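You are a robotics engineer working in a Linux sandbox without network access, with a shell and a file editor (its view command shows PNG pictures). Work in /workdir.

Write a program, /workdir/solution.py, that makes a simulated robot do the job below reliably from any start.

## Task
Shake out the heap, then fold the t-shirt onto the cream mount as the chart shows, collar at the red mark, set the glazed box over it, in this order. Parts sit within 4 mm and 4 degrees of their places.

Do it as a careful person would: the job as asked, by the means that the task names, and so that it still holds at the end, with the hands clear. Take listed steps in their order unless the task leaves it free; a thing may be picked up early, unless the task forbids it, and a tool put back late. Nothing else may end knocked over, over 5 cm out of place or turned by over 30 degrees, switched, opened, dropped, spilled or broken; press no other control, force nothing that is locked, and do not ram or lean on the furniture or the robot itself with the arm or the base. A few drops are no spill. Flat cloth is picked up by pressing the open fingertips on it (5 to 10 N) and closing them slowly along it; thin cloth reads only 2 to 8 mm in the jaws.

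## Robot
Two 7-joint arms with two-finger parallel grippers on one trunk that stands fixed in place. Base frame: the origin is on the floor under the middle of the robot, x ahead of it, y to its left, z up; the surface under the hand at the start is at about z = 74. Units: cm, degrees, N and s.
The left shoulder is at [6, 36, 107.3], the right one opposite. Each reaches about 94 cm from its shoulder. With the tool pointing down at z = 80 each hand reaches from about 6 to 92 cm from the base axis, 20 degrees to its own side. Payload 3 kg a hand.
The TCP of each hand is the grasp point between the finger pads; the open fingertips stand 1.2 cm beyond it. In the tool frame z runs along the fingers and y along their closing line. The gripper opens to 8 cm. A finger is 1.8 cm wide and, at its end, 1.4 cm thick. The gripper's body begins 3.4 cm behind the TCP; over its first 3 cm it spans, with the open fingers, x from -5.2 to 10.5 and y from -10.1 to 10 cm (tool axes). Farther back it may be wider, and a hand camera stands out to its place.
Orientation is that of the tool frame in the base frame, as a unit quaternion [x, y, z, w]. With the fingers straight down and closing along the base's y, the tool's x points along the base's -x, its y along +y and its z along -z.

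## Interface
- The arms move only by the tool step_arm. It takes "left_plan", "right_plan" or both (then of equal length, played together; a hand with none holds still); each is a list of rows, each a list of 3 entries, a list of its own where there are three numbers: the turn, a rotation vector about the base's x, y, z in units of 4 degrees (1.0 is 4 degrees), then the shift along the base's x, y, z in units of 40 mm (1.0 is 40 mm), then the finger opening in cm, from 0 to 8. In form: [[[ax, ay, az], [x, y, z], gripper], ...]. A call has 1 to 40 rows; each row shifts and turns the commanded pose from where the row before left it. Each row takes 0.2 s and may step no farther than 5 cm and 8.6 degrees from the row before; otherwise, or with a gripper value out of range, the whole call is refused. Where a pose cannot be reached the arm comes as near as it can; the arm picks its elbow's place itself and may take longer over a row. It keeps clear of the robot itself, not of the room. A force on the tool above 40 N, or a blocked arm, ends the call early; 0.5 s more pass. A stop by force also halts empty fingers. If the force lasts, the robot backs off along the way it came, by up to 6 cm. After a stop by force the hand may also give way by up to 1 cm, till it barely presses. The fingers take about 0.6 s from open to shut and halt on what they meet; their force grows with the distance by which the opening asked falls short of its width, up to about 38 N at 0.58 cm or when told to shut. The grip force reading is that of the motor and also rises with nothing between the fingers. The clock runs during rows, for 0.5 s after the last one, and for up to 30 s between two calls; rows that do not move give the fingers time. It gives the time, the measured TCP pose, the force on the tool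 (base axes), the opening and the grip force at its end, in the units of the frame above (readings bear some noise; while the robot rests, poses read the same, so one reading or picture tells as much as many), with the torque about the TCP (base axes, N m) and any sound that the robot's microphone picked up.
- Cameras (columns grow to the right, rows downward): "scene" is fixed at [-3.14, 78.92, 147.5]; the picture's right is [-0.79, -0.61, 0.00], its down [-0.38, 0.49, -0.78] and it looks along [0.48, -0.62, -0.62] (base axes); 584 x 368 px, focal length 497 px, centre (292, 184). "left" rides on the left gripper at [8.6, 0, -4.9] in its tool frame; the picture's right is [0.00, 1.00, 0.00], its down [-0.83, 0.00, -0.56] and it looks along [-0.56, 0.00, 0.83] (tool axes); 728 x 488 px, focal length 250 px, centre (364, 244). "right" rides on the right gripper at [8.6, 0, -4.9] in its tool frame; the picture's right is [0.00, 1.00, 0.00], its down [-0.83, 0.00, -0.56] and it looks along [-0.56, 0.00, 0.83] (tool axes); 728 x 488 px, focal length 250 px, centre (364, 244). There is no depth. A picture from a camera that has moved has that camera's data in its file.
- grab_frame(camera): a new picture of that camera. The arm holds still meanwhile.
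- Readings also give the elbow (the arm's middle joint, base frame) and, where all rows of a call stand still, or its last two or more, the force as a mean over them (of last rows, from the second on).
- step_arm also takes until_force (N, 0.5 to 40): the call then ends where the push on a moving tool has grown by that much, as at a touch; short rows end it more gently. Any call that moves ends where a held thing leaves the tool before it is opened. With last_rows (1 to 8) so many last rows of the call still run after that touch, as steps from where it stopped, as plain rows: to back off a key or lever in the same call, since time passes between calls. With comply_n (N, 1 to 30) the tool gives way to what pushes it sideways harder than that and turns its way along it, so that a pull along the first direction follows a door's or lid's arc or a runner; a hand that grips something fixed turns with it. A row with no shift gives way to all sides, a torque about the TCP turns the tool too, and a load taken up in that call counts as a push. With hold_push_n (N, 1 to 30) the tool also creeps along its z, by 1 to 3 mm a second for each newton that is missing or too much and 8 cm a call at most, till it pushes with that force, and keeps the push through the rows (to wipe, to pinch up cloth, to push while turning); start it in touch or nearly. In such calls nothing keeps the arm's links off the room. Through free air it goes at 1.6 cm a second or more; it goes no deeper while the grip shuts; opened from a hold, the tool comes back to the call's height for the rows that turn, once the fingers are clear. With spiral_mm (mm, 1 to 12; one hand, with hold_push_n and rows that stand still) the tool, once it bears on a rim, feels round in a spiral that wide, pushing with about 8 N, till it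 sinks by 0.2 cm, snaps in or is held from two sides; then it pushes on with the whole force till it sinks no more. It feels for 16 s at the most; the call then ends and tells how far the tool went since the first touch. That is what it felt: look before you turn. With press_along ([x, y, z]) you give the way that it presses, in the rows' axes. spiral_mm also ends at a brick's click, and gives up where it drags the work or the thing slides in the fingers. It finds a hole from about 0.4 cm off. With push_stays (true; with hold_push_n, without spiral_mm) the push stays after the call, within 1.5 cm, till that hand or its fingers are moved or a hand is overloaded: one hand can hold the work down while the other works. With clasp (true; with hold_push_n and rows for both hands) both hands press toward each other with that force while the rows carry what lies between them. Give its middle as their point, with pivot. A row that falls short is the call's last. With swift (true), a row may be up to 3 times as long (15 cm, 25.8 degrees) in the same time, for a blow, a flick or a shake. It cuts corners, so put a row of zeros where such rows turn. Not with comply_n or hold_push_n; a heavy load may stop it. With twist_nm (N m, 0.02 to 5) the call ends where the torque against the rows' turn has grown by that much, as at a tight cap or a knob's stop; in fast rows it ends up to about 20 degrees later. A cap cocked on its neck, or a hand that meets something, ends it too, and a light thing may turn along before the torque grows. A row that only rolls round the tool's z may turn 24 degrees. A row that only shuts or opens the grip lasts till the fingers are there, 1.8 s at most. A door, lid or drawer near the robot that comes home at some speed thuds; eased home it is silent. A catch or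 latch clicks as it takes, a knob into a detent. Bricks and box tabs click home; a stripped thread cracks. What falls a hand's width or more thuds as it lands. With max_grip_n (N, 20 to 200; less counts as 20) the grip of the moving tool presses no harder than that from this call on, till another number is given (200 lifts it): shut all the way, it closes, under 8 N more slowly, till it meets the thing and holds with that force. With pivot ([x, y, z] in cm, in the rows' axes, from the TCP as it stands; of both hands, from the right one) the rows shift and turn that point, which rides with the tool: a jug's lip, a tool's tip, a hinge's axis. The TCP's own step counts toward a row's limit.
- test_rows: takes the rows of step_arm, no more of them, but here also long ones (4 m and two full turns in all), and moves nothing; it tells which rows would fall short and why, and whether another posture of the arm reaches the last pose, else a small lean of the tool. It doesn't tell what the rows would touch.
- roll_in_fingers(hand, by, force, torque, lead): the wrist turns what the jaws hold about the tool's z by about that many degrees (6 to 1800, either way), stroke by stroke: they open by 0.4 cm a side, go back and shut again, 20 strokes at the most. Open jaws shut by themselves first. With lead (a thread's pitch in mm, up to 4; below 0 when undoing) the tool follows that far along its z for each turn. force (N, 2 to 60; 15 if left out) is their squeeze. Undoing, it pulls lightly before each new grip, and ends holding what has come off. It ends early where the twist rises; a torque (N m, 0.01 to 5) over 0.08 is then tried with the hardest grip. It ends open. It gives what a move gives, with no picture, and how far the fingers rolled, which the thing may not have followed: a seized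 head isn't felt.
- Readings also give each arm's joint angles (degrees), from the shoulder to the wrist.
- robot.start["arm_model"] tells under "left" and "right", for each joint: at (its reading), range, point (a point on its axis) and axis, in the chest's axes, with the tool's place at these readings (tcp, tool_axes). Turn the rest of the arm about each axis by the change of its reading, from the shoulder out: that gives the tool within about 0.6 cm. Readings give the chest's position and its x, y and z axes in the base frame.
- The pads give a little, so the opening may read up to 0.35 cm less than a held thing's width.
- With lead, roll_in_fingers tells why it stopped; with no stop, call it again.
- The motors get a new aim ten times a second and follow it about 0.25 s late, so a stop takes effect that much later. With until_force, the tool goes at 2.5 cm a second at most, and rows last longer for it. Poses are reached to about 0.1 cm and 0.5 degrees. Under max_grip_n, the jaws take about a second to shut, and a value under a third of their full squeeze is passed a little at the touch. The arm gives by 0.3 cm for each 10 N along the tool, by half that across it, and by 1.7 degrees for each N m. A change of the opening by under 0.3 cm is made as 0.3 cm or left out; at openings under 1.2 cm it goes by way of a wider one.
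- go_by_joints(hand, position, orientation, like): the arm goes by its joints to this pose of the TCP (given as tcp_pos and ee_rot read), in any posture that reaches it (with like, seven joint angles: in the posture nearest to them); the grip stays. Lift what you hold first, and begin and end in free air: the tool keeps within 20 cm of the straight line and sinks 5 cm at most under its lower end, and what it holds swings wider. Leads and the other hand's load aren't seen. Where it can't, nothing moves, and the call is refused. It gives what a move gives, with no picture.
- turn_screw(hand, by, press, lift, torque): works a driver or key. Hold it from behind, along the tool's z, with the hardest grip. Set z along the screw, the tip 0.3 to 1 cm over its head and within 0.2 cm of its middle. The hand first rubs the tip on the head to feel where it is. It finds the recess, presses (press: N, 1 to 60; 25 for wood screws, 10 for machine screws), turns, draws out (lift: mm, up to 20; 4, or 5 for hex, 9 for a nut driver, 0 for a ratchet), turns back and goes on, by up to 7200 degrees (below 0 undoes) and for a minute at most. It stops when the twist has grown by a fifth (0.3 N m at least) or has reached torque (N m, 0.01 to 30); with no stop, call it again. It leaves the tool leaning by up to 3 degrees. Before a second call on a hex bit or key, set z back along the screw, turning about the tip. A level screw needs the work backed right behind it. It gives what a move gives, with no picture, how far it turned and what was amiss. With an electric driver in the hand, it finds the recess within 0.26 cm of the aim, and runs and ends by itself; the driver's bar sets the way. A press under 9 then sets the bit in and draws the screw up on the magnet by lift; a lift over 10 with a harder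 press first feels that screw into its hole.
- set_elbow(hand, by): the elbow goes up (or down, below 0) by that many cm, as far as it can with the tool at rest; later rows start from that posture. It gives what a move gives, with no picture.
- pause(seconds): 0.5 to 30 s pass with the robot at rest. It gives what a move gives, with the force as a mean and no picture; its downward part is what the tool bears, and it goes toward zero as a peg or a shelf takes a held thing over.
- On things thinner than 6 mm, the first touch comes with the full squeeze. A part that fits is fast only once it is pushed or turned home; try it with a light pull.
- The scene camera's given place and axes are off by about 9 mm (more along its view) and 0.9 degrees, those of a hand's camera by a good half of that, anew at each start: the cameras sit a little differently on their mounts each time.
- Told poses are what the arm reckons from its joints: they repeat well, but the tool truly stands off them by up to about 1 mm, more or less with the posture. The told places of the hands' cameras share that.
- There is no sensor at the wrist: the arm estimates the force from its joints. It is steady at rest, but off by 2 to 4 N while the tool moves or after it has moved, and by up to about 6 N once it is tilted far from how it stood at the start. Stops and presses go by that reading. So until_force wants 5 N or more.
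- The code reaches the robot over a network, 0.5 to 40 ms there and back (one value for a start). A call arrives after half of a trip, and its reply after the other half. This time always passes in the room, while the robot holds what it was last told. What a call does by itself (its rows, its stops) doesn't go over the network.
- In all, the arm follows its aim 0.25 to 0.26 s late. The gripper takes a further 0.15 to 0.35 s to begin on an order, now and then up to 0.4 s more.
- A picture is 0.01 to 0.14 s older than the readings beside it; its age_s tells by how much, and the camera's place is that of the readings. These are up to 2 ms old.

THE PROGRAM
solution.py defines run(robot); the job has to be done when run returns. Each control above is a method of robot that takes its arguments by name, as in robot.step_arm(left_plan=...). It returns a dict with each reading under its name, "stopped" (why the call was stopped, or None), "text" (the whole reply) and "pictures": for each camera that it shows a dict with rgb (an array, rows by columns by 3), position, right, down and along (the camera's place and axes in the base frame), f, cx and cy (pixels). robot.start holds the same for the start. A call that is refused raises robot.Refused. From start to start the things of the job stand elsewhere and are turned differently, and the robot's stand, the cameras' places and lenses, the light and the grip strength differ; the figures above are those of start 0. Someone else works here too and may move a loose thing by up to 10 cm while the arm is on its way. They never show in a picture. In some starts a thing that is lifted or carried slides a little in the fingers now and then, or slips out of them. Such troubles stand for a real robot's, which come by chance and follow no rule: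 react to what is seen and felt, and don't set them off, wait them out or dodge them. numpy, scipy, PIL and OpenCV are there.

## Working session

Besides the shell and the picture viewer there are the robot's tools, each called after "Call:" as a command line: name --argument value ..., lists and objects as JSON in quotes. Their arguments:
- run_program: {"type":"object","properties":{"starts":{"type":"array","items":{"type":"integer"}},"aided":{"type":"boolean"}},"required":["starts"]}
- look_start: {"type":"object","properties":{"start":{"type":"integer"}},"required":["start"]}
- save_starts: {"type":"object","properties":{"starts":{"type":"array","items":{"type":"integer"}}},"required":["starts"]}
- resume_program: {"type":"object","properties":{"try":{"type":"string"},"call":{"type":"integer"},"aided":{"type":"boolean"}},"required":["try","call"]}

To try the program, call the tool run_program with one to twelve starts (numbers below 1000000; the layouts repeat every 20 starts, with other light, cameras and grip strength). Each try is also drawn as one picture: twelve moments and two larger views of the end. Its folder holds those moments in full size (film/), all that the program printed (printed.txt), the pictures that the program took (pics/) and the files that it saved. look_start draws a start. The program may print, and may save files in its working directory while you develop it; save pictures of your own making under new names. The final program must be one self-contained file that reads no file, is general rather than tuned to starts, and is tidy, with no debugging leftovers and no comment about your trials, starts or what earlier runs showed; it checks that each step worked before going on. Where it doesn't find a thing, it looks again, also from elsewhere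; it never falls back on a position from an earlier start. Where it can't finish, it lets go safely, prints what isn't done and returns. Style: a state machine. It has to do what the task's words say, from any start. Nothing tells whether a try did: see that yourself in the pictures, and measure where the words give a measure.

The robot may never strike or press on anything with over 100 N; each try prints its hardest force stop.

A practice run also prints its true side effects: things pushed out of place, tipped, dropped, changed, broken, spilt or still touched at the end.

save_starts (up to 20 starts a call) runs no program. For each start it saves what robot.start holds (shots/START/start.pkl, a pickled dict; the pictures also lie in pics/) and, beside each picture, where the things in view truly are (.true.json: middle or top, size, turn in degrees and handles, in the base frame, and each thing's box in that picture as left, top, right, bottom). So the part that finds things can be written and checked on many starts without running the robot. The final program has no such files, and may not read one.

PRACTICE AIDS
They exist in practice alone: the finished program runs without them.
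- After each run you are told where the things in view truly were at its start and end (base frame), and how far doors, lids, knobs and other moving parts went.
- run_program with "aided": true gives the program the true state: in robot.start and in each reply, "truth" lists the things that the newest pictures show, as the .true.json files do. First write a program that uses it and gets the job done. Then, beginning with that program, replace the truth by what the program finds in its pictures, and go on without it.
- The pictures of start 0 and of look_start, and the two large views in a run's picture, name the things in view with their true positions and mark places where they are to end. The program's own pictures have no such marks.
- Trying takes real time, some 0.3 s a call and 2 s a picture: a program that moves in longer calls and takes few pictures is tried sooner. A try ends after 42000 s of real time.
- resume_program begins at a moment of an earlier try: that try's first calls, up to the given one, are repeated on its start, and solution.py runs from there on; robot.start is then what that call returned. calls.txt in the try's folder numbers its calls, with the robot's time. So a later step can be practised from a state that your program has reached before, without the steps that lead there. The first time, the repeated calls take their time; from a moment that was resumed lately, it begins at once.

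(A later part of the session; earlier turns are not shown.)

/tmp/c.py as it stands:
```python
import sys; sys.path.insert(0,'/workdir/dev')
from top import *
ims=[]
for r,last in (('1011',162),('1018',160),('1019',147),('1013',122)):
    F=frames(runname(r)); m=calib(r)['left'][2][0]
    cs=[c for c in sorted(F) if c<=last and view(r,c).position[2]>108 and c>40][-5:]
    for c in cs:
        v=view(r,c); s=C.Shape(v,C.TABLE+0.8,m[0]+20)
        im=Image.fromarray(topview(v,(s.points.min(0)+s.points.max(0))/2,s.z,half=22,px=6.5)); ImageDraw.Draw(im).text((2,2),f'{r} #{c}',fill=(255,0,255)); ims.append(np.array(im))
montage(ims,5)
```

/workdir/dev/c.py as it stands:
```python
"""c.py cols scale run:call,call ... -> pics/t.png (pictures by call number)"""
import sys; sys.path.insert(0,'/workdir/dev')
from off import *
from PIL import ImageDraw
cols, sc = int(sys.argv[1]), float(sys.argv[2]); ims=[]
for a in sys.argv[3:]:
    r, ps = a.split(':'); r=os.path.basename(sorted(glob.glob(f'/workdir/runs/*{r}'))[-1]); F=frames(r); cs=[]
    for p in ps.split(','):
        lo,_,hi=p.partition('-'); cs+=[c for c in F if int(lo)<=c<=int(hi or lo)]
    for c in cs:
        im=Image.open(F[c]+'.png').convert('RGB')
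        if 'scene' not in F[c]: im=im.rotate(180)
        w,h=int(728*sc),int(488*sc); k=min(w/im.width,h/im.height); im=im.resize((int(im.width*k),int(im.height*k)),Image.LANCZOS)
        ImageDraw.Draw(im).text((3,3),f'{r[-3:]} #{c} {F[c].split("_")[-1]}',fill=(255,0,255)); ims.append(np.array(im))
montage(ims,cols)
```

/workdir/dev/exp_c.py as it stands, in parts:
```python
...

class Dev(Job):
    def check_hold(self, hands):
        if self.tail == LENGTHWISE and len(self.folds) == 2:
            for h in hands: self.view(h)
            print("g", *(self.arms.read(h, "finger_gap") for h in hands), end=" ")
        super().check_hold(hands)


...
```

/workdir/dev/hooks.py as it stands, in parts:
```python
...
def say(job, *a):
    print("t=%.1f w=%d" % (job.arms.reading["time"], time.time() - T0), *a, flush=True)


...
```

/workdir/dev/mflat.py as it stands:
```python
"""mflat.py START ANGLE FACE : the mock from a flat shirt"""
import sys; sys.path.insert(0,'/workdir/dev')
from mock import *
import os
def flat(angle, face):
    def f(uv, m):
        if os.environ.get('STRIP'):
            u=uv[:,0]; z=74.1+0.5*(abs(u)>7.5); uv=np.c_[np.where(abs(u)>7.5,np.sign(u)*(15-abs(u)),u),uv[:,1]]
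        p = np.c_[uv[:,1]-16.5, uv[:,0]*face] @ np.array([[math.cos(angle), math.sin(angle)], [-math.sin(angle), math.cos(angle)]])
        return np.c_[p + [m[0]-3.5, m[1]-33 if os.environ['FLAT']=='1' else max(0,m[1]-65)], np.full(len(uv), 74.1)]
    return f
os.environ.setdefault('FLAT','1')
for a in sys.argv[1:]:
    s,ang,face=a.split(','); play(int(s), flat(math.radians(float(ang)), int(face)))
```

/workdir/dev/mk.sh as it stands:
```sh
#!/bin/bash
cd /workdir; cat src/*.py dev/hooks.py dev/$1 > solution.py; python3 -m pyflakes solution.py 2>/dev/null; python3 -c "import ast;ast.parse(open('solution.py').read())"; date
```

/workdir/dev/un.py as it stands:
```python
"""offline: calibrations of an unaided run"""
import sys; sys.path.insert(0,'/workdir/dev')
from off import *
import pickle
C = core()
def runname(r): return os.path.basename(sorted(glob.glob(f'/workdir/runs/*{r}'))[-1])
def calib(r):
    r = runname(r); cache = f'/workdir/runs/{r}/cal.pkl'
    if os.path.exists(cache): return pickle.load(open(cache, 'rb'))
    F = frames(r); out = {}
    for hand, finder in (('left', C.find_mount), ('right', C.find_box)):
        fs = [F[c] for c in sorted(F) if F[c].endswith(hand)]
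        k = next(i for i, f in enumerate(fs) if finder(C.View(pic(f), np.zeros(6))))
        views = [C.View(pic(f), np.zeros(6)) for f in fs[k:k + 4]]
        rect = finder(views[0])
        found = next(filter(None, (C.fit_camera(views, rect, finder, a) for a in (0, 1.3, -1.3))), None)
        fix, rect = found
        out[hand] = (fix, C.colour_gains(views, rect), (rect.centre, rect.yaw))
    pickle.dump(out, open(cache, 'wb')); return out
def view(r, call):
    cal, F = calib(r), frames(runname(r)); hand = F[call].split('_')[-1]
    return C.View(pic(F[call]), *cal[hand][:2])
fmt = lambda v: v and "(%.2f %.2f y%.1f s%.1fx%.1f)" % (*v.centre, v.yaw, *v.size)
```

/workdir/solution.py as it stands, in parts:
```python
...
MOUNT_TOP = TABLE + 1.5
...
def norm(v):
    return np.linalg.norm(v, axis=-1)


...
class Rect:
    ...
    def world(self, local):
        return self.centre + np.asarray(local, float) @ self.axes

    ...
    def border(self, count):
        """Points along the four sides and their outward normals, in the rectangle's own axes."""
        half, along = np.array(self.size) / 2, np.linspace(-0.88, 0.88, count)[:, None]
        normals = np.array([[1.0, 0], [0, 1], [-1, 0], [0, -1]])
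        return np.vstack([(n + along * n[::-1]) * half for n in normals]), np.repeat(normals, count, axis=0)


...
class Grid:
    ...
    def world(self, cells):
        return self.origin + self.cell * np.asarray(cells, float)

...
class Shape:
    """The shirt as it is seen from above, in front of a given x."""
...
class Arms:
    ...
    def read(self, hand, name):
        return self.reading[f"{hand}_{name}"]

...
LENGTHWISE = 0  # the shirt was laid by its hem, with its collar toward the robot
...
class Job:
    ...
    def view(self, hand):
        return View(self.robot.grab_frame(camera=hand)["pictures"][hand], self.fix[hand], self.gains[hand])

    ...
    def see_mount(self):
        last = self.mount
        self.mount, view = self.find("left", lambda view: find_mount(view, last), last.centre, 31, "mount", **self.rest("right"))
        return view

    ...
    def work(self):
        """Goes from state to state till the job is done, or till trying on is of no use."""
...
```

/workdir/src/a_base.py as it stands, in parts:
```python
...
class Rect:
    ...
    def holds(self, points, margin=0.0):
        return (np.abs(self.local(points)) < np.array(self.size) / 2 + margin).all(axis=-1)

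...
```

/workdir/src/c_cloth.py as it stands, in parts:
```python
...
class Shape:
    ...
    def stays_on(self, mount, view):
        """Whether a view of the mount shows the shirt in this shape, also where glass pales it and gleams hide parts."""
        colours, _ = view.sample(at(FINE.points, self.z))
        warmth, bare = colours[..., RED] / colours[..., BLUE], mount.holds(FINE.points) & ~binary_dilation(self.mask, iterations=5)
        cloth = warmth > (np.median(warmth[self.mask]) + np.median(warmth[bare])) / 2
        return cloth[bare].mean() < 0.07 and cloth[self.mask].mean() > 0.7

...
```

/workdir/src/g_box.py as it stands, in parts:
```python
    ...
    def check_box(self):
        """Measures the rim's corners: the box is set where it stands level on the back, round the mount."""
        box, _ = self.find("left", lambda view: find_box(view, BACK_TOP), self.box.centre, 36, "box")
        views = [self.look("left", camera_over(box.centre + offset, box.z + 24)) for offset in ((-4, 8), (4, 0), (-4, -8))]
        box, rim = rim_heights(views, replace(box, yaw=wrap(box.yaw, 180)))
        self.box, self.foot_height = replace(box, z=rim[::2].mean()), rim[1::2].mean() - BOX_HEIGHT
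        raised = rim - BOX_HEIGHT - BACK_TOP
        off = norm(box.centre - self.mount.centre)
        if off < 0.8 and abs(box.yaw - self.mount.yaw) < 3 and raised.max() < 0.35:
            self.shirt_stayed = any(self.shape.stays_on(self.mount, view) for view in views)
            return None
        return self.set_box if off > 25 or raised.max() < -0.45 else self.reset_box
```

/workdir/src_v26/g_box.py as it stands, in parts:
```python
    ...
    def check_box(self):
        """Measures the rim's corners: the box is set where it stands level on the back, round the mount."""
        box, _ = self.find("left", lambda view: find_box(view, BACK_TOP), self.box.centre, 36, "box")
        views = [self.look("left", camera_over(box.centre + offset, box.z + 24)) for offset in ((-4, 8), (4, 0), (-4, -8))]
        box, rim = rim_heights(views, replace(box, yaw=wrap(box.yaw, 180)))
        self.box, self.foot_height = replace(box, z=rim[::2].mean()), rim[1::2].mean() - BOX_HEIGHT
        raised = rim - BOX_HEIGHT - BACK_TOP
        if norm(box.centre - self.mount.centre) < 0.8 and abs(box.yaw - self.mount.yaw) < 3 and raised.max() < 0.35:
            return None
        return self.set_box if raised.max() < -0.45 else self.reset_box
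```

```bash
cd /workdir; python3 - <<'E'
def sub(path, old, new):
    s = open(path).read(); assert s.count(old) == 1, (path, old, s.count(old)); open(path, 'w').write(s.replace(old, new))
sub('src/g_box.py', '''        off = norm(box.centre - self.mount.centre)
        if off < 0.8 and abs(box.yaw - self.mount.yaw) < 3 and raised.max() < 0.35:
            self.shirt_stayed = any(self.shape.stays_on(self.mount, view) for view in views)
            return None
        return self.set_box if off > 25 or raised.max() < -0.45 else self.reset_box
''', '''        if norm(box.centre - self.mount.centre) < 0.8 and abs(box.yaw - self.mount.yaw) < 3 and raised.max() < 0.35:
            self.shirt_stayed = self.shape.stays_on(self.mount, views[1])
            return None
        on_back = self.mount.holds(box.world(box.border(24)[0]), margin=2.5).any() and raised.max() > -0.45
        return self.reset_box if on_back else self.set_box
''')
sub('dev/exp_c.py', '''class Dev(Job):
    def check_hold(self, hands):
        if self.tail == LENGTHWISE and len(self.folds) == 2:
            for h in hands: self.view(h)
            print("g", *(self.arms.read(h, "finger_gap") for h in hands), end=" ")
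        super().check_hold(hands)
''', '''class Dev(Job):
    def way_to_hem(self, frame, landings):
        out = super().way_to_hem(frame, landings)
        say(self, "  aside", np.round(out, 2))
        return out
''')
E
bash dev/mk.sh exp_c.py; cd dev; (NEAT=1 STRIP=1 FLAT=2 timeout 500 python3 mflat.py 3,180,1 2>&1 | tail -30); cd ..; cat src/*.py > solution.py; awk 'length > 140' solution.py
```

```text
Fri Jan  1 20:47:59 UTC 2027
t=36.2 w=2   fit2 #31 st0 56.8 -0.0 y180 1.5 [0.2, 0.5, 0.2] [-7.2, 7.2]
slide_strip t=45.8 w=2   fit2 #36 st0 56.7 -0.0 y180 1.6 [0.2, 0.5, 0.3] [-7.2, 7.2]
slide_strip t=55.4 w=2   fit2 #41 st0 56.8 -0.0 y180 1.5 [0.2, 0.5, 0.2] [-7.2, 7.2]
slide_strip t=65.0 w=2   fit2 #46 st0 56.7 -0.1 y180 1.6 [0.2, 0.5, 0.3] [-7.2, 7.2]
t=85.3 w=4   aside [-0.   -0.46]
fold_top t=91.4 w=4   pk #62 A246 st13 (45.2 -0.2 y-2.0 s13.7x19.4) True true [1.7, -58.6] 76.0
t=97.2 w=4   pk #65 A245 st13 (45.2 -0.2 y-2.0 s13.6x19.4) True true [1.7, -58.6] 76.0
t=99.4 w=4   ch #69 [1. 1.] true top 76.0 neck 74.5
t=100.5 w=4   pk #71 A245 st13 (45.3 -0.2 y-2.0 s13.5x19.4) True true [1.7, -58.6] 76.0
      MOCK 76 left hits table/wall [45.2  8.6 75.3]
carry_shirt t=123.5 w=6   pk #83 A269 st3 (44.8 55.4 y2.0 s14.8x19.4) True true [0.5, -1.7] 77.6
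t=134.1 w=6   pk #88 A269 st3 (44.7 55.4 y2.0 s14.8x19.5) True true [0.5, -1.7] 77.6
t=144.7 w=6   pk #93 A269 st3 (44.8 55.4 y2.0 s14.8x19.4) True true [0.5, -1.7] 77.6
t=155.3 w=7   pk #98 A269 st3 (44.8 55.4 y2.0 s14.8x19.5) True true [0.5, -1.7] 77.6
t=165.9 w=7   pk #103 A269 st3 (44.7 55.4 y2.0 s14.8x19.4) True true [0.5, -1.7] 77.6
t=176.5 w=7   pk #108 A269 st3 (44.7 55.4 y2.0 s14.8x19.5) True true [0.5, -1.7] 77.6
t=187.1 w=7   pk #113 A269 st3 (44.7 55.4 y2.0 s14.8x19.5) True true [0.5, -1.7] 77.6
t=197.7 w=7   pk #118 A269 st3 (44.8 55.4 y2.0 s14.8x19.4) True true [0.5, -1.7] 77.6
t=208.3 w=7   pk #123 A269 st3 (44.7 55.4 y2.0 s14.8x19.5) True true [0.5, -1.7] 77.6
t=209.4 w=7   fit0 #125 st4 51.9 53.4 y173 19.3 [1.0, 1.7, 1.9] [nan, nan]
sh sp sh sp sh sp sh sp sp lay_by_hem t=428.4 w=19   fit0 #223 st0 56.7 -0.1 y180 1.5 [0.2, 0.5, 0.3] [-14.6, 14.6]
t=429.3 w=20   fit0 #225 st0 56.7 -0.1 y180 1.3 [0.1, 0.3, 0.1] [-14.6, 14.6]
t=452.2 w=21   fit1 #238 st0 56.6 -7.2 y178 1.6 [0.5, 1.6, 0.4] [-18.1, 7.4]
t=475.1 w=22   fit2 #251 st0 57.5 -2.3 y181 1.6 [0.4, 0.9, 0.3] [-8.0, 11.1]
t=476.0 w=22   fit0 #253 st0 57.1 -2.2 y180 2.1 [0.8, 5.7, 1.9] [-7.4, 11.5]
sh sp sp sp sh sh sp sh sh sp sh sp sh sp sh sp sh sp sh sp sh sp sh sp sh sp sh sp Not done: the shirt is not folded onto the mount, and the box is not set over it.
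== mock 3 sim 1059 s, awake 345 s, real 54 s, calls 475 [70.56, -18.99, 77.56] 0.0 [44.  58.5 75. ]
```

```bash
cd /workdir; cat > dev/exp_m.py <<'E'


class Dev(Job):
    def sort_out(self):
        if not hasattr(self, "folds"):
            self.tail, self.shirt_y, self.pinches, self.folds, self.nudges = 0, self.middle, 1, {1: 7.5, -1: 7.5}, 3
            return self.fold_sides
        return super().sort_out()

    def smooth_collar(self):
        return self.carry_shirt

    def centre_shirt(self):
        self.shape = Shape(self.see_mount(), MOUNT_TOP + 1.5, self.mount.centre[0] + 15)
        print("centre")
        return self.fetch_box


_fp = fit_packet
fit_packet = lambda *a: (replace(_fp(*a)[0], yaw=0.0), True)


def run(robot):
    Dev(robot).work()
E
cat src/*.py dev/exp_m.py > solution.py; cd dev; (STRIP=1 FLAT=2 timeout 500 python3 mflat.py 3,180,1 6,180,1 2>&1 | tail -12); cd ..; cat src/*.py > solution.py; cp -r src src_v27
```

```text
      MOCK 52 left hits table/wall [44.9  8.8 75.3]
centre
Done: the folded shirt lies on the mount, under the box.
== mock 3 sim 140 s, awake 21 s, real 8 s, calls 87 [44.07, 58.71, 78.58] -90.2 [44.  58.5 75. ]
      MOCK 52 left hits table/wall [45.   8.8 75.3]
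centre
Done: the folded shirt lies on the mount, under the box.
== mock 6 sim 140 s, awake 21 s, real 8 s, calls 87 [44.06, 58.71, 78.58] 89.8 [44.  58.5 75. ]
```

Call:
run_program --starts '[1046,1047,1048,1049,1050,1051,1052,1054,1055,1056,1057,1059]'

```text
start 1046: the program ran to its end; ended at 518 s after 277 calls; force stops 1, the hardest at 40 N; side effects: none; picture: runs/027_start1046/film.png
truly, at the start (base frame, cm): baby t-shirt middle [45.1, 24.0, 77.2], its own corners (two of the hem, then the upper outer ends) [[40.2, 20.8, 74.2], [44.3, 21.6, 74.2], [53.1, 18.6, 74.5], [41.9, 32.7, 74.1]], the middle of its top edge [53.4, 28.6, 75.0], 24% lying open; glazed box middle [42.6, -6.3, 77.5], turned 58.0 degrees; cream mount middle [44.0, 58.5, 75.0], turned -90.0 degrees; box frame back middle [44.0, 58.5, 74.4], turned -90.0 degrees; folding chart middle [72.5, 24.9, 87.3], turned -90.0 degrees; card tray middle [69.7, 63.6, 76.7], turned 90.0 degrees
truly, at the end (base frame, cm): baby t-shirt middle [44.1, 59.2, 76.7], its own corners (two of the hem, then the upper outer ends) [[50.4, 62.1, 76.4], [49.1, 55.7, 76.3], [47.5, 62.6, 78.3], [44.1, 65.0, 76.3]], the middle of its top edge [53.8, 58.9, 75.7], 28% lying open; glazed box middle [43.9, 58.6, 78.4], turned 90.0 degrees; cream mount middle [43.9, 58.5, 75.0], turned -90.0 degrees; box frame back middle [43.9, 58.5, 74.4], turned -90.0 degrees; card tray middle [69.7, 63.6, 76.7], turned 90.0 degrees; folding chart middle [72.5, 24.9, 87.3], turned -90.0 degrees
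set_box: stopped in row 3 (left hand): the force on the tool passed its limit at 40 N (the readings are from after the stop); the commanded pose is now the measured one
set_box: stopped in row 10 (left hand): the held thing left the tool; the commanded pose is now the measured one
set_box: stopped in row 30 (left hand): the held thing left the tool; the commanded pose is now the measured one
Done: the folded shirt lies on the mount, under the box.

start 1047: the program ran to its end; ended at 838 s after 400 calls; force stops 0; side effects: none; picture: runs/027_start1047/film.png
truly, at the start (base frame, cm): baby t-shirt middle [44.9, 26.0, 77.2], its own corners (two of the hem, then the upper outer ends) [[49.8, 29.3, 74.2], [45.7, 28.4, 74.2], [36.9, 31.5, 74.5], [48.1, 17.3, 74.1]], the middle of its top edge [36.6, 21.5, 75.0], 24% lying open; glazed box middle [42.6, -12.0, 77.5], turned 176.0 degrees; cream mount middle [44.0, 58.5, 75.0], turned -90.0 degrees; box frame back middle [44.0, 58.5, 74.4], turned -90.0 degrees; folding chart middle [66.0, 23.2, 87.3], turned -90.0 degrees
truly, at the end (base frame, cm): baby t-shirt middle [44.0, 58.9, 76.9], its own corners (two of the hem, then the upper outer ends) [[49.7, 61.2, 76.2], [49.5, 56.7, 75.8], [42.1, 55.0, 76.4], [45.1, 63.3, 76.5]], the middle of its top edge [53.2, 57.5, 75.8], 27% lying open; glazed box middle [43.9, 58.7, 78.4], turned 90.0 degrees; cream mount middle [44.0, 58.6, 75.0], turned -90.0 degrees; box frame back middle [44.1, 58.6, 74.4], turned -90.0 degrees; folding chart middle [66.0, 23.2, 87.3], turned -90.0 degrees; card tray middle [73.1, 64.6, 76.7], turned 88.0 degrees
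turn_over: the hands can't get at the cloth
turn_over: the hands can't get at the cloth
turn_over: the hands can't get at the cloth
turn_over: the hands can't get at the cloth
Done: the folded shirt lies on the mount, under the box.

start 1048: the program ran to its end; ended at 579 s after 289 calls; force stops 1, the hardest at 40 N; side effects: none; picture: runs/027_start1048/film.png
truly, at the start (base frame, cm): baby t-shirt middle [55.0, 35.1, 77.1], its own corners (two of the hem, then the upper outer ends) [[58.2, 37.3, 74.1], [60.0, 30.4, 74.1], [58.9, 28.9, 74.1], [48.6, 39.9, 74.1]], the middle of its top edge [54.7, 30.8, 77.8], 21% lying open; glazed box middle [52.3, 9.5, 77.5], turned -157.0 degrees; cream mount middle [54.0, 68.5, 75.0], turned -90.0 degrees; box frame back middle [54.0, 68.5, 74.4], turned -90.0 degrees
truly, at the end (base frame, cm): baby t-shirt middle [54.1, 68.4, 76.7], its own corners (two of the hem, then the upper outer ends) [[60.0, 72.7, 76.3], [59.3, 66.9, 76.8], [57.6, 72.9, 77.3], [55.3, 62.4, 76.4]], the middle of its top edge [63.8, 68.9, 76.0], 28% lying open; glazed box middle [53.9, 68.8, 78.4], turned 90.0 degrees; cream mount middle [54.0, 68.6, 75.0], turned -90.0 degrees; box frame back middle [54.0, 68.6, 74.4], turned -90.0 degrees; card tray middle [82.3, 73.7, 76.7], turned 83.0 degrees; folding chart middle [82.7, 35.9, 87.3], turned -91.0 degrees
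carry_shirt: not all layers of the folded shirt are between the fingers
set_box: the box is no longer where it was seen
set_box: stopped in row 22 (left hand): the force on the tool passed its limit at 40 N (the readings are from after the stop); the commanded pose is now the measured one
Done: the folded shirt lies on the mount, under the box.

start 1049: the program ran to its end; ended at 457 s after 224 calls; force stops 0; side effects: none; picture: runs/027_start1049/film.png
truly, at the start (base frame, cm): baby t-shirt middle [50.1, 29.0, 77.2], its own corners (two of the hem, then the upper outer ends) [[45.2, 25.8, 74.2], [49.3, 26.6, 74.2], [58.1, 23.6, 74.5], [46.9, 37.8, 74.1]], the middle of its top edge [58.4, 33.6, 75.0], 24% lying open; glazed box middle [48.0, -4.4, 77.5], turned -14.0 degrees; cream mount middle [49.0, 63.5, 75.0], turned -90.0 degrees; box frame back middle [49.0, 63.5, 74.4], turned -90.0 degrees
truly, at the end (base frame, cm): baby t-shirt middle [49.1, 63.6, 76.8], its own corners (two of the hem, then the upper outer ends) [[55.5, 65.4, 76.3], [55.0, 61.2, 76.7], [50.5, 69.1, 77.8], [47.8, 68.0, 76.4]], the middle of its top edge [57.8, 64.2, 75.9], 26% lying open; glazed box middle [49.0, 63.6, 78.4], turned -90.0 degrees; cream mount middle [49.1, 63.5, 75.0], turned -90.0 degrees; box frame back middle [49.1, 63.5, 74.4], turned -90.0 degrees; card tray middle [78.4, 64.8, 76.7], turned 93.0 degrees; folding chart middle [74.9, 23.9, 87.3], turned -92.0 degrees
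Done: the folded shirt lies on the mount, under the box.

start 1050: the program ran to its end; ended at 499 s after 271 calls; force stops 4, the hardest at 59 N; side effects: none; picture: runs/027_start1050/film.png
truly, at the start (base frame, cm): baby t-shirt middle [44.9, 25.0, 77.1], its own corners (two of the hem, then the upper outer ends) [[41.8, 22.7, 74.1], [40.0, 29.7, 74.1], [41.0, 31.2, 74.1], [51.4, 20.1, 74.1]], the middle of its top edge [45.3, 29.3, 77.8], 21% lying open; glazed box middle [43.5, 1.8, 77.5], turned -12.0 degrees; cream mount middle [44.0, 58.5, 75.0], turned -90.0 degrees; box frame back middle [44.0, 58.5, 74.4], turned -90.0 degrees; folding chart middle [71.5, 23.4, 87.3], turned -94.0 degrees; card tray middle [70.6, 66.8, 76.7], turned 91.0 degrees
truly, at the end (base frame, cm): baby t-shirt middle [43.7, 58.3, 76.6], its own corners (two of the hem, then the upper outer ends) [[50.0, 61.0, 76.5], [49.6, 56.3, 76.4], [43.5, 52.4, 76.1], [43.1, 58.7, 76.9]], the middle of its top edge [53.5, 58.9, 76.5], 28% lying open; glazed box middle [42.7, 41.6, 78.9], turned -73.0 degrees; folding chart middle [71.5, 23.4, 87.3], turned -94.0 degrees; cream mount middle [44.0, 58.5, 75.0], turned -90.0 degrees; box frame back middle [44.0, 58.5, 74.4], turned -90.0 degrees
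park_box: the box is no longer where it was seen
set_box: stopped in row 27 (left hand): the held thing left the tool; the commanded pose is now the measured one
reset_box: stopped in row 3 (left hand): the force on the tool passed its limit at 54 N (the readings are from after the stop); the commanded pose is now the measured one
reset_box: stopped in row 2 (left hand): the force on the tool passed its limit at 48 N (the readings are from after the stop); the commanded pose is now the measured one
reset_box: stopped in row 3 (left hand): the force on the tool passed its limit at 53 N (the readings are from after the stop); the commanded pose is now the measured one
Not done: the box is not set over the shirt.

start 1051: the program ran to its end; ended at 593 s after 258 calls; force stops 0; side effects: none; picture: runs/027_start1051/film.png
truly, at the start (base frame, cm): baby t-shirt middle [45.0, 30.1, 77.1], its own corners (two of the hem, then the upper outer ends) [[48.2, 32.3, 74.1], [50.0, 25.4, 74.1], [48.9, 23.9, 74.1], [38.6, 34.9, 74.1]], the middle of its top edge [44.7, 25.8, 77.8], 21% lying open; glazed box middle [47.6, -3.9, 77.5], turned 178.0 degrees; cream mount middle [44.0, 63.5, 75.0], turned -90.0 degrees; box frame back middle [44.0, 63.5, 74.4], turned -90.0 degrees; folding chart middle [73.1, 28.3, 87.3], turned -90.0 degrees
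truly, at the end (base frame, cm): baby t-shirt middle [43.6, 63.7, 76.9], its own corners (two of the hem, then the upper outer ends) [[49.5, 65.3, 76.5], [49.4, 61.9, 76.9], [45.0, 68.9, 77.3], [40.7, 70.1, 76.4]], the middle of its top edge [51.7, 62.4, 75.7], 26% lying open; glazed box middle [43.8, 63.6, 78.4], turned 90.0 degrees; cream mount middle [43.8, 63.5, 75.0], turned -90.0 degrees; box frame back middle [43.8, 63.4, 74.4], turned -90.0 degrees; card tray middle [72.7, 70.8, 76.7], turned 84.0 degrees; folding chart middle [73.1, 28.3, 87.3], turned -90.0 degrees
Done: the folded shirt lies on the mount, under the box.

start 1052: the program ran to its end; ended at 584 s after 245 calls; force stops 0; side effects: none; picture: runs/027_start1052/film.png
truly, at the start (base frame, cm): baby t-shirt middle [50.1, 25.0, 77.1], its own corners (two of the hem, then the upper outer ends) [[53.2, 27.3, 74.1], [55.0, 20.3, 74.1], [53.9, 18.9, 74.1], [43.6, 29.9, 74.1]], the middle of its top edge [49.7, 20.8, 77.8], 21% lying open; glazed box middle [48.2, -10.9, 77.5], turned 93.0 degrees; cream mount middle [49.0, 58.5, 75.0], turned -90.0 degrees; box frame back middle [49.0, 58.5, 74.4], turned -90.0 degrees; folding chart middle [76.2, 19.3, 87.3], turned -87.0 degrees
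truly, at the end (base frame, cm): baby t-shirt middle [48.6, 58.3, 76.7], its own corners (two of the hem, then the upper outer ends) [[54.9, 61.3, 76.2], [54.5, 54.8, 76.6], [51.4, 61.7, 77.2], [49.1, 62.5, 76.3]], the middle of its top edge [57.5, 59.1, 75.7], 27% lying open; glazed box middle [48.9, 58.6, 78.4], turned 90.0 degrees; cream mount middle [48.8, 58.5, 75.0], turned -90.0 degrees; box frame back middle [48.9, 58.4, 74.4], turned -90.0 degrees; card tray middle [77.1, 58.7, 76.7], turned 87.0 degrees; folding chart middle [76.2, 19.3, 87.3], turned -87.0 degrees
Done: the folded shirt lies on the mount, under the box.

start 1054: the program ran to its end; ended at 436 s after 212 calls; force stops 0; side effects: none; picture: runs/027_start1054/film.png
truly, at the start (base frame, cm): baby t-shirt middle [50.0, 30.0, 77.1], its own corners (two of the hem, then the upper outer ends) [[46.8, 27.7, 74.1], [45.0, 34.7, 74.1], [46.1, 36.1, 74.1], [56.4, 25.1, 74.1]], the middle of its top edge [50.3, 34.2, 77.8], 21% lying open; glazed box middle [50.3, 1.8, 77.5], turned -5.0 degrees; cream mount middle [49.0, 63.5, 75.0], turned -90.0 degrees; box frame back middle [49.0, 63.5, 74.4], turned -90.0 degrees; folding chart middle [75.3, 31.3, 87.3], turned -94.0 degrees
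truly, at the end (base frame, cm): baby t-shirt middle [49.1, 63.1, 76.6], its own corners (two of the hem, then the upper outer ends) [[54.6, 67.1, 76.5], [54.5, 59.8, 76.5], [51.9, 66.0, 76.5], [50.7, 58.5, 77.1]], the middle of its top edge [58.2, 63.2, 75.8], 29% lying open; glazed box middle [49.0, 63.5, 78.4], turned -90.0 degrees; cream mount middle [49.0, 63.5, 75.0], turned -90.0 degrees; box frame back middle [49.0, 63.5, 74.4], turned -90.0 degrees; folding chart middle [75.3, 31.3, 87.3], turned -94.0 degrees; card tray middle [76.5, 72.1, 76.7], turned 89.0 degrees
Done: the folded shirt lies on the mount, under the box.

start 1055: the program ran to its end; ended at 536 s after 252 calls; force stops 0; side effects: none; picture: runs/027_start1055/film.png
truly, at the start (base frame, cm): baby t-shirt middle [45.0, 25.0, 77.1], its own corners (two of the hem, then the upper outer ends) [[41.8, 22.7, 74.1], [40.0, 29.7, 74.1], [41.1, 31.1, 74.1], [51.4, 20.1, 74.1]], the middle of its top edge [45.3, 29.2, 77.8], 21% lying open; glazed box middle [46.9, -6.5, 77.5], turned -98.0 degrees; cream mount middle [44.0, 58.5, 75.0], turned -90.0 degrees; box frame back middle [44.0, 58.5, 74.4], turned -90.0 degrees; folding chart middle [73.5, 25.0, 87.3], turned -90.0 degrees
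truly, at the end (base frame, cm): baby t-shirt middle [43.8, 58.0, 76.7], its own corners (two of the hem, then the upper outer ends) [[49.6, 60.4, 76.4], [48.8, 55.9, 76.5], [46.3, 60.6, 77.3], [46.3, 52.8, 77.0]], the middle of its top edge [52.8, 58.7, 75.9], 28% lying open; glazed box middle [44.0, 58.5, 78.4], turned -90.0 degrees; cream mount middle [43.9, 58.5, 75.0], turned -90.0 degrees; box frame back middle [43.9, 58.4, 74.4], turned -90.0 degrees; card tray middle [71.0, 68.9, 76.7], turned 91.0 degrees; folding chart middle [73.5, 25.0, 87.3], turned -90.0 degrees
carry_shirt: not all layers of the folded shirt are between the fingers
carry_shirt: not all layers of the folded shirt are between the fingers
Done: the folded shirt lies on the mount, under the box.

start 1056: the program ran to its end; ended at 597 s after 280 calls; force stops 0; side effects: none; picture: runs/027_start1056/film.png
truly, at the start (base frame, cm): baby t-shirt middle [44.9, 36.0, 77.2], its own corners (two of the hem, then the upper outer ends) [[49.8, 39.2, 74.2], [45.7, 38.4, 74.2], [36.9, 41.4, 74.5], [48.1, 27.3, 74.1]], the middle of its top edge [36.6, 31.4, 75.0], 24% lying open; glazed box middle [47.3, 9.8, 77.5], turned 95.0 degrees; cream mount middle [44.0, 68.5, 75.0], turned -90.0 degrees; box frame back middle [44.0, 68.5, 74.4], turned -90.0 degrees; folding chart middle [73.1, 35.3, 87.3], turned -89.0 degrees
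truly, at the end (base frame, cm): baby t-shirt middle [43.6, 69.2, 76.8], its own corners (two of the hem, then the upper outer ends) [[48.9, 70.3, 76.6], [47.7, 66.3, 76.6], [45.7, 67.8, 76.9], [45.0, 75.0, 76.7]], the middle of its top edge [53.1, 69.3, 75.9], 27% lying open; glazed box middle [43.7, 68.6, 78.4], turned 90.0 degrees; cream mount middle [43.8, 68.5, 75.0], turned -90.0 degrees; box frame back middle [43.8, 68.4, 74.4], turned -90.0 degrees; card tray middle [71.5, 72.6, 76.7], turned 97.0 degrees; folding chart middle [73.1, 35.3, 87.3], turned -89.0 degrees
shake_out: the cloth is not between the fingers
fetch_box: the box is no longer where it was seen
set_box: stopped in row 30 (left hand): the held thing left the tool; the commanded pose is now the measured one
reset_box: the box is no longer where it was seen
Done: the folded shirt lies on the mount, under the box.

start 1057: the program ran to its end; ended at 490 s after 222 calls; force stops 0; side effects: none; picture: runs/027_start1057/film.png
truly, at the start (base frame, cm): baby t-shirt middle [45.1, 25.0, 77.1], its own corners (two of the hem, then the upper outer ends) [[48.2, 27.3, 74.1], [50.0, 20.3, 74.1], [48.9, 18.9, 74.1], [38.6, 29.9, 74.1]], the middle of its top edge [44.7, 20.8, 77.8], 21% lying open; glazed box middle [40.1, 1.4, 77.5], turned -17.0 degrees; folding chart middle [69.1, 21.1, 87.3], turned -91.0 degrees; cream mount middle [44.0, 58.5, 75.0], turned -90.0 degrees; box frame back middle [44.0, 58.5, 74.4], turned -90.0 degrees
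truly, at the end (base frame, cm): baby t-shirt middle [43.5, 58.3, 76.9], its own corners (two of the hem, then the upper outer ends) [[49.3, 59.1, 76.3], [48.0, 55.8, 76.1], [44.7, 59.0, 77.3], [42.3, 65.0, 76.8]], the middle of its top edge [53.2, 58.7, 75.7], 25% lying open; glazed box middle [43.9, 58.6, 78.4], turned -90.0 degrees; cream mount middle [43.9, 58.4, 75.0], turned -90.0 degrees; box frame back middle [43.9, 58.4, 74.4], turned -90.0 degrees; card tray middle [73.0, 61.9, 76.7], turned 86.0 degrees; folding chart middle [69.1, 21.1, 87.3], turned -91.0 degrees
Done: the folded shirt lies on the mount, under the box.

start 1059: the program ran to its end; ended at 447 s after 206 calls; force stops 0; side effects: none; picture: runs/027_start1059/film.png
truly, at the start (base frame, cm): baby t-shirt middle [49.9, 25.0, 77.1], its own corners (two of the hem, then the upper outer ends) [[46.8, 22.7, 74.1], [45.0, 29.7, 74.1], [46.0, 31.2, 74.1], [56.4, 20.1, 74.1]], the middle of its top edge [50.3, 29.3, 77.8], 21% lying open; glazed box middle [48.9, -4.9, 77.5], turned -125.0 degrees; cream mount middle [49.0, 58.5, 75.0], turned -90.0 degrees; box frame back middle [49.0, 58.5, 74.4], turned -90.0 degrees
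truly, at the end (base frame, cm): baby t-shirt middle [48.9, 58.6, 76.7], its own corners (two of the hem, then the upper outer ends) [[54.9, 59.4, 76.5], [54.1, 57.6, 76.7], [51.0, 61.6, 77.3], [52.5, 62.3, 76.4]], the middle of its top edge [57.7, 57.7, 75.7], 27% lying open; glazed box middle [48.8, 58.6, 78.4], turned 90.0 degrees; cream mount middle [48.8, 58.5, 75.0], turned -90.0 degrees; box frame back middle [48.8, 58.5, 74.4], turned -90.0 degrees; card tray middle [75.1, 64.8, 76.7], turned 95.0 degrees; folding chart middle [77.4, 26.0, 87.3], turned -88.0 degrees
Done: the folded shirt lies on the mount, under the box.
```

```bash
cd /workdir; cd dev; timeout 560 python3 top.py 1046 1047 1048 1049 1050 1051 1052 1054 1055 1056 1057 1059
```

```text
(no output)
```

View /workdir/pics/t.png

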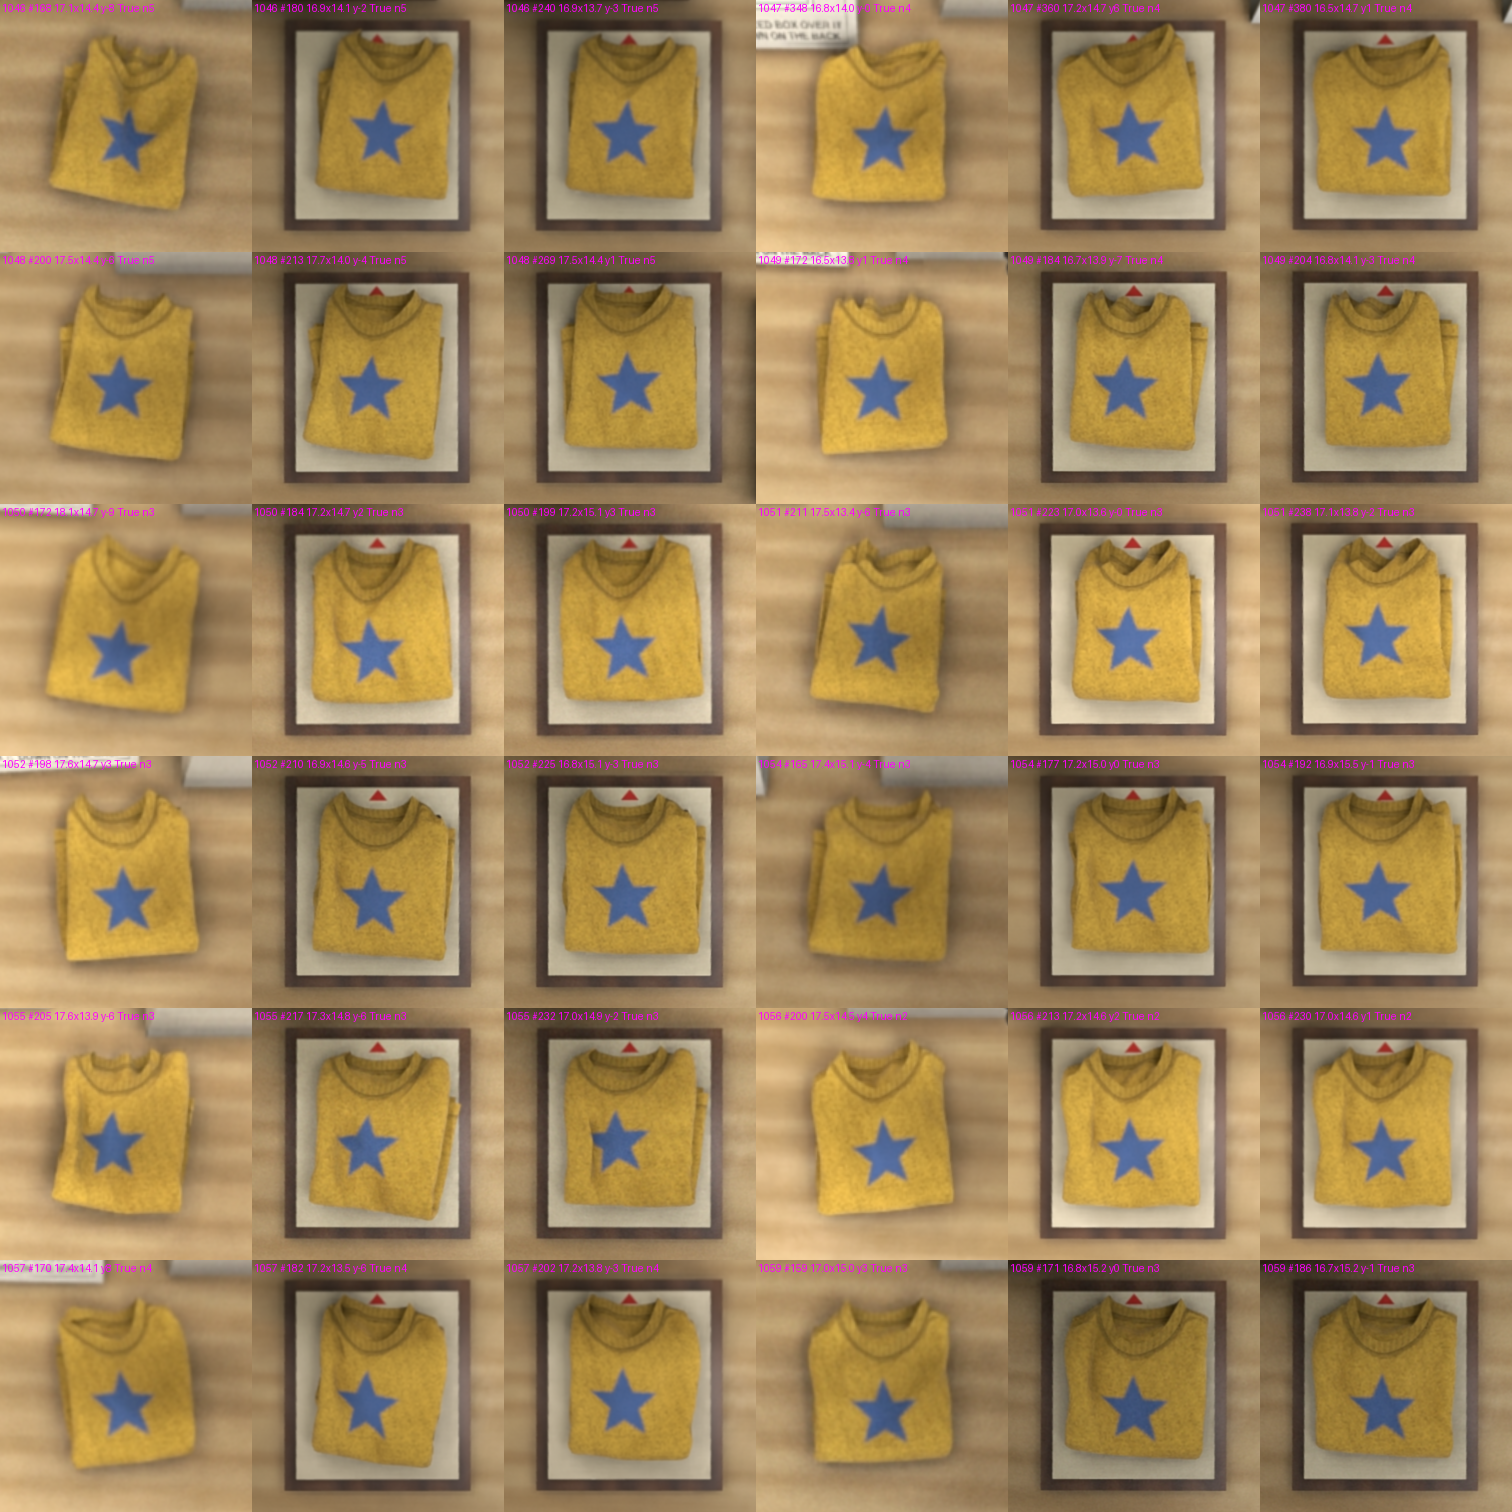

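```bash
cd /workdir/runs; tail -75 027_start1050/calls.txt | cut -c1-200; ls 027_start1050/film
```

```text
197 413.2 s step_arm
198 415.5 s step_arm
199 415.5 s grab_frame
200 416.5 s step_arm
201 419.3 s step_arm
202 419.3 s grab_frame
203 421.3 s step_arm
204 421.3 s grab_frame
205 422.4 s step_arm
206 424.9 s step_arm
207 429.4 s step_arm
208 435.0 s step_arm
209 437.1 s step_arm
210 438.0 s step_arm
211 438.9 s step_arm
212 441.2 s step_arm
213 443.2 s step_arm
214 443.2 s grab_frame
215 444.9 s step_arm
216 444.9 s grab_frame
217 446.2 s step_arm
218 446.2 s grab_frame
219 447.5 s step_arm
220 447.5 s grab_frame
221 449.0 s step_arm
222 449.0 s grab_frame
223 450.1 s step_arm
224 452.8 s step_arm
225 453.7 s step_arm
226 454.7 s step_arm
227 458.9 s step_arm
228 459.8 s step_arm
229 460.7 s step_arm
230 462.0 s step_arm
231 462.0 s grab_frame
232 463.3 s step_arm
233 463.3 s grab_frame
234 464.6 s step_arm
235 464.6 s grab_frame
236 465.7 s step_arm
237 465.7 s grab_frame
238 467.2 s step_arm
239 467.2 s grab_frame
240 468.4 s step_arm
241 470.9 s step_arm
242 471.9 s step_arm
243 472.6 s step_arm
244 474.6 s step_arm
245 475.4 s step_arm
246 476.4 s step_arm
247 477.8 s step_arm
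248 477.8 s grab_frame
249 479.3 s step_arm
250 479.3 s grab_frame
251 480.6 s step_arm
252 480.6 s grab_frame
253 481.7 s step_arm
254 481.7 s grab_frame
255 483.0 s step_arm
256 483.0 s grab_frame
257 484.2 s step_arm
258 486.7 s step_arm
259 487.6 s step_arm
260 488.3 s step_arm
261 490.2 s step_arm
262 491.1 s step_arm
263 492.0 s step_arm
264 493.3 s step_arm
265 493.3 s grab_frame
266 494.8 s step_arm
267 494.8 s grab_frame
268 496.7 s step_arm
269 496.7 s grab_frame
270 498.6 s step_arm
271 498.6 s grab_frame
00_0s.png
01_23s.png
02_49s.png
03_73s.png
04_97s.png
05_128s.png
06_168s.png
07_214s.png
08_270s.png
09_342s.png
10_425s.png
11_499s.png
```

```bash
cd /workdir/dev; python3 c.py 4 0.5 027_start1050:205-271
```

```text
(no output)
```

View /workdir/pics/t.png

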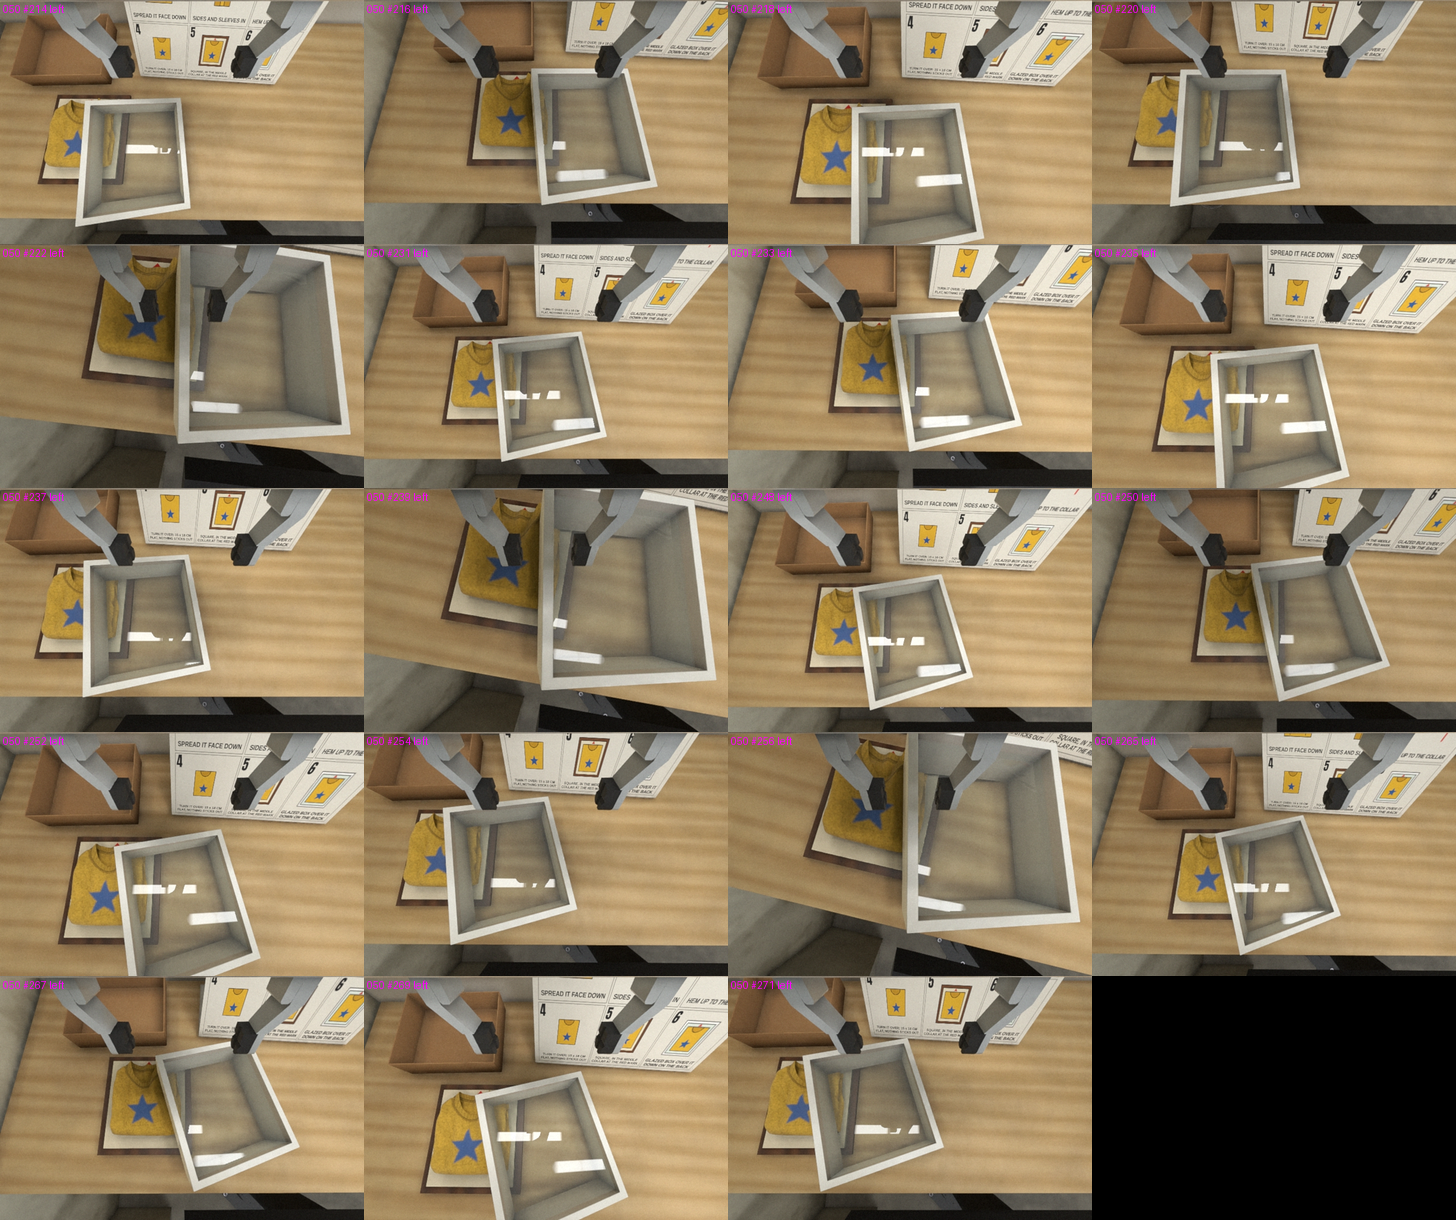

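```bash
cd /workdir/runs; grep -h "box" 026_start1027/printed.txt 026_start1035/printed.txt 025*/printed.txt | grep -v "^Done" | cut -c1-110; for s in 1046 1048 1056; do echo == $s; tail -78 027_start$s/calls.txt | awk '{printf "%s:%s%s ", $1, $2, ($4=="grab_frame"?"P":"")}'; echo; done; cd ../dev; python3 c.py 6 0.34 027_start1046:203-262 027_start1048:243-280 027_start1056:228-270
```

```text
park_box: the box is no longer where it was seen
set_box: stopped in row 30 (left hand): the held thing left the tool; the commanded pose is now the measured o
park_box: the box is no longer where it was seen
set_box: stopped in row 34 (left hand): the held thing left the tool; the commanded pose is now the measured o
Not done: the shirt is not folded onto the mount, and the box is not set over it.
== 1046
200:414.4P 201:415.6 202:418.0 203:422.5 204:423.5 205:424.6 206:426.9 207:427.8 208:428.7 209:430.0 210:430.0P 211:431.4 212:431.4P 213:432.5 214:432.5P 215:433.6 216:433.6P 217:435.6 218:435.6P 219:436.6 220:438.1 221:438.1P 222:440.1 223:440.1P 224:441.2 225:443.7 226:445.4 227:447.8 228:449.9 229:450.9 230:451.8 231:453.3 232:453.3P 233:454.6 234:454.6P 235:455.9 236:455.9P 237:457.1 238:457.1P 239:459.8 240:459.8P 241:460.7 242:462.4 243:462.4P 244:464.2 245:464.2P 246:465.4 247:468.8 248:470.8 249:477.0 250:479.1 251:480.0 252:480.9 253:483.2 254:484.5 255:484.5P 256:486.5 257:486.5P 258:487.6 259:487.6P 260:488.8 261:488.8P 262:490.4 263:490.4P 264:491.6 265:494.1 266:502.6 267:508.3 268:510.4 269:511.9 270:513.8 271:513.8P 272:515.3 273:515.3P 274:516.6 275:516.6P 276:517.9 277:517.9P 
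== 1048
212:463.0 213:463.1P 214:465.1 215:468.3 216:469.2 217:470.8 218:470.8P 219:473.4 220:473.4P 221:476.6 222:476.6P 223:477.9 224:480.5 225:488.2 226:490.2 227:493.4 228:493.5P 229:494.5 230:497.4 231:497.4P 232:500.1 233:500.2P 234:502.5 235:503.5 236:504.4 237:506.1 238:506.1P 239:507.5 240:507.5P 241:508.8 242:508.8P 243:510.1 244:510.2P 245:513.5 246:513.5P 247:514.5 248:517.5 249:517.6P 250:519.5 251:519.6P 252:520.7 253:523.3 254:528.3 255:530.6 256:531.5 257:532.5 258:534.8 259:534.8P 260:536.4 261:536.4P 262:538.8 263:538.8P 264:540.0 265:540.0P 266:541.3 267:541.4P 268:543.5 269:543.5P 270:544.5 271:546.2 272:546.2P 273:548.2 274:548.3P 275:549.4 276:552.1 277:553.9 278:562.5 279:570.0 280:572.0 281:573.5 282:575.0 283:575.0P 284:576.6 285:576.6P 286:577.9 287:577.9P 288:579.2 289:579.3P 
== 1056
203:471.6 204:474.5 205:474.5P 206:475.7 207:479.4 208:480.3 209:488.9 210:489.6 211:492.5 212:493.8 213:493.8P 214:495.8 215:495.8P 216:498.2 217:498.2P 218:501.3 219:503.0 220:504.7 221:506.6 222:506.6P 223:509.0 224:509.0P 225:510.1 226:512.6 227:519.9 228:522.3 229:524.8 230:524.8P 231:525.8 232:528.7 233:528.7P 234:530.5 235:530.5P 236:531.7 237:534.2 238:538.7 239:545.1 240:547.2 241:548.1 242:549.0 243:550.7 244:551.8 245:551.8P 246:554.0 247:554.0P 248:555.1 249:555.1P 250:556.3 251:556.3P 252:558.3 253:558.3P 254:560.1 255:561.0 256:561.9 257:563.8 258:563.8P 259:565.4 260:565.4P 261:566.7 262:566.7P 263:568.0 264:568.0P 265:569.5 266:569.5P 267:570.7 268:573.2 269:581.9 270:587.6 271:589.5 272:591.5 273:593.3 274:593.3P 275:594.7 276:594.7P 277:595.8 278:595.8P 279:597.0 280:597.0P 
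```

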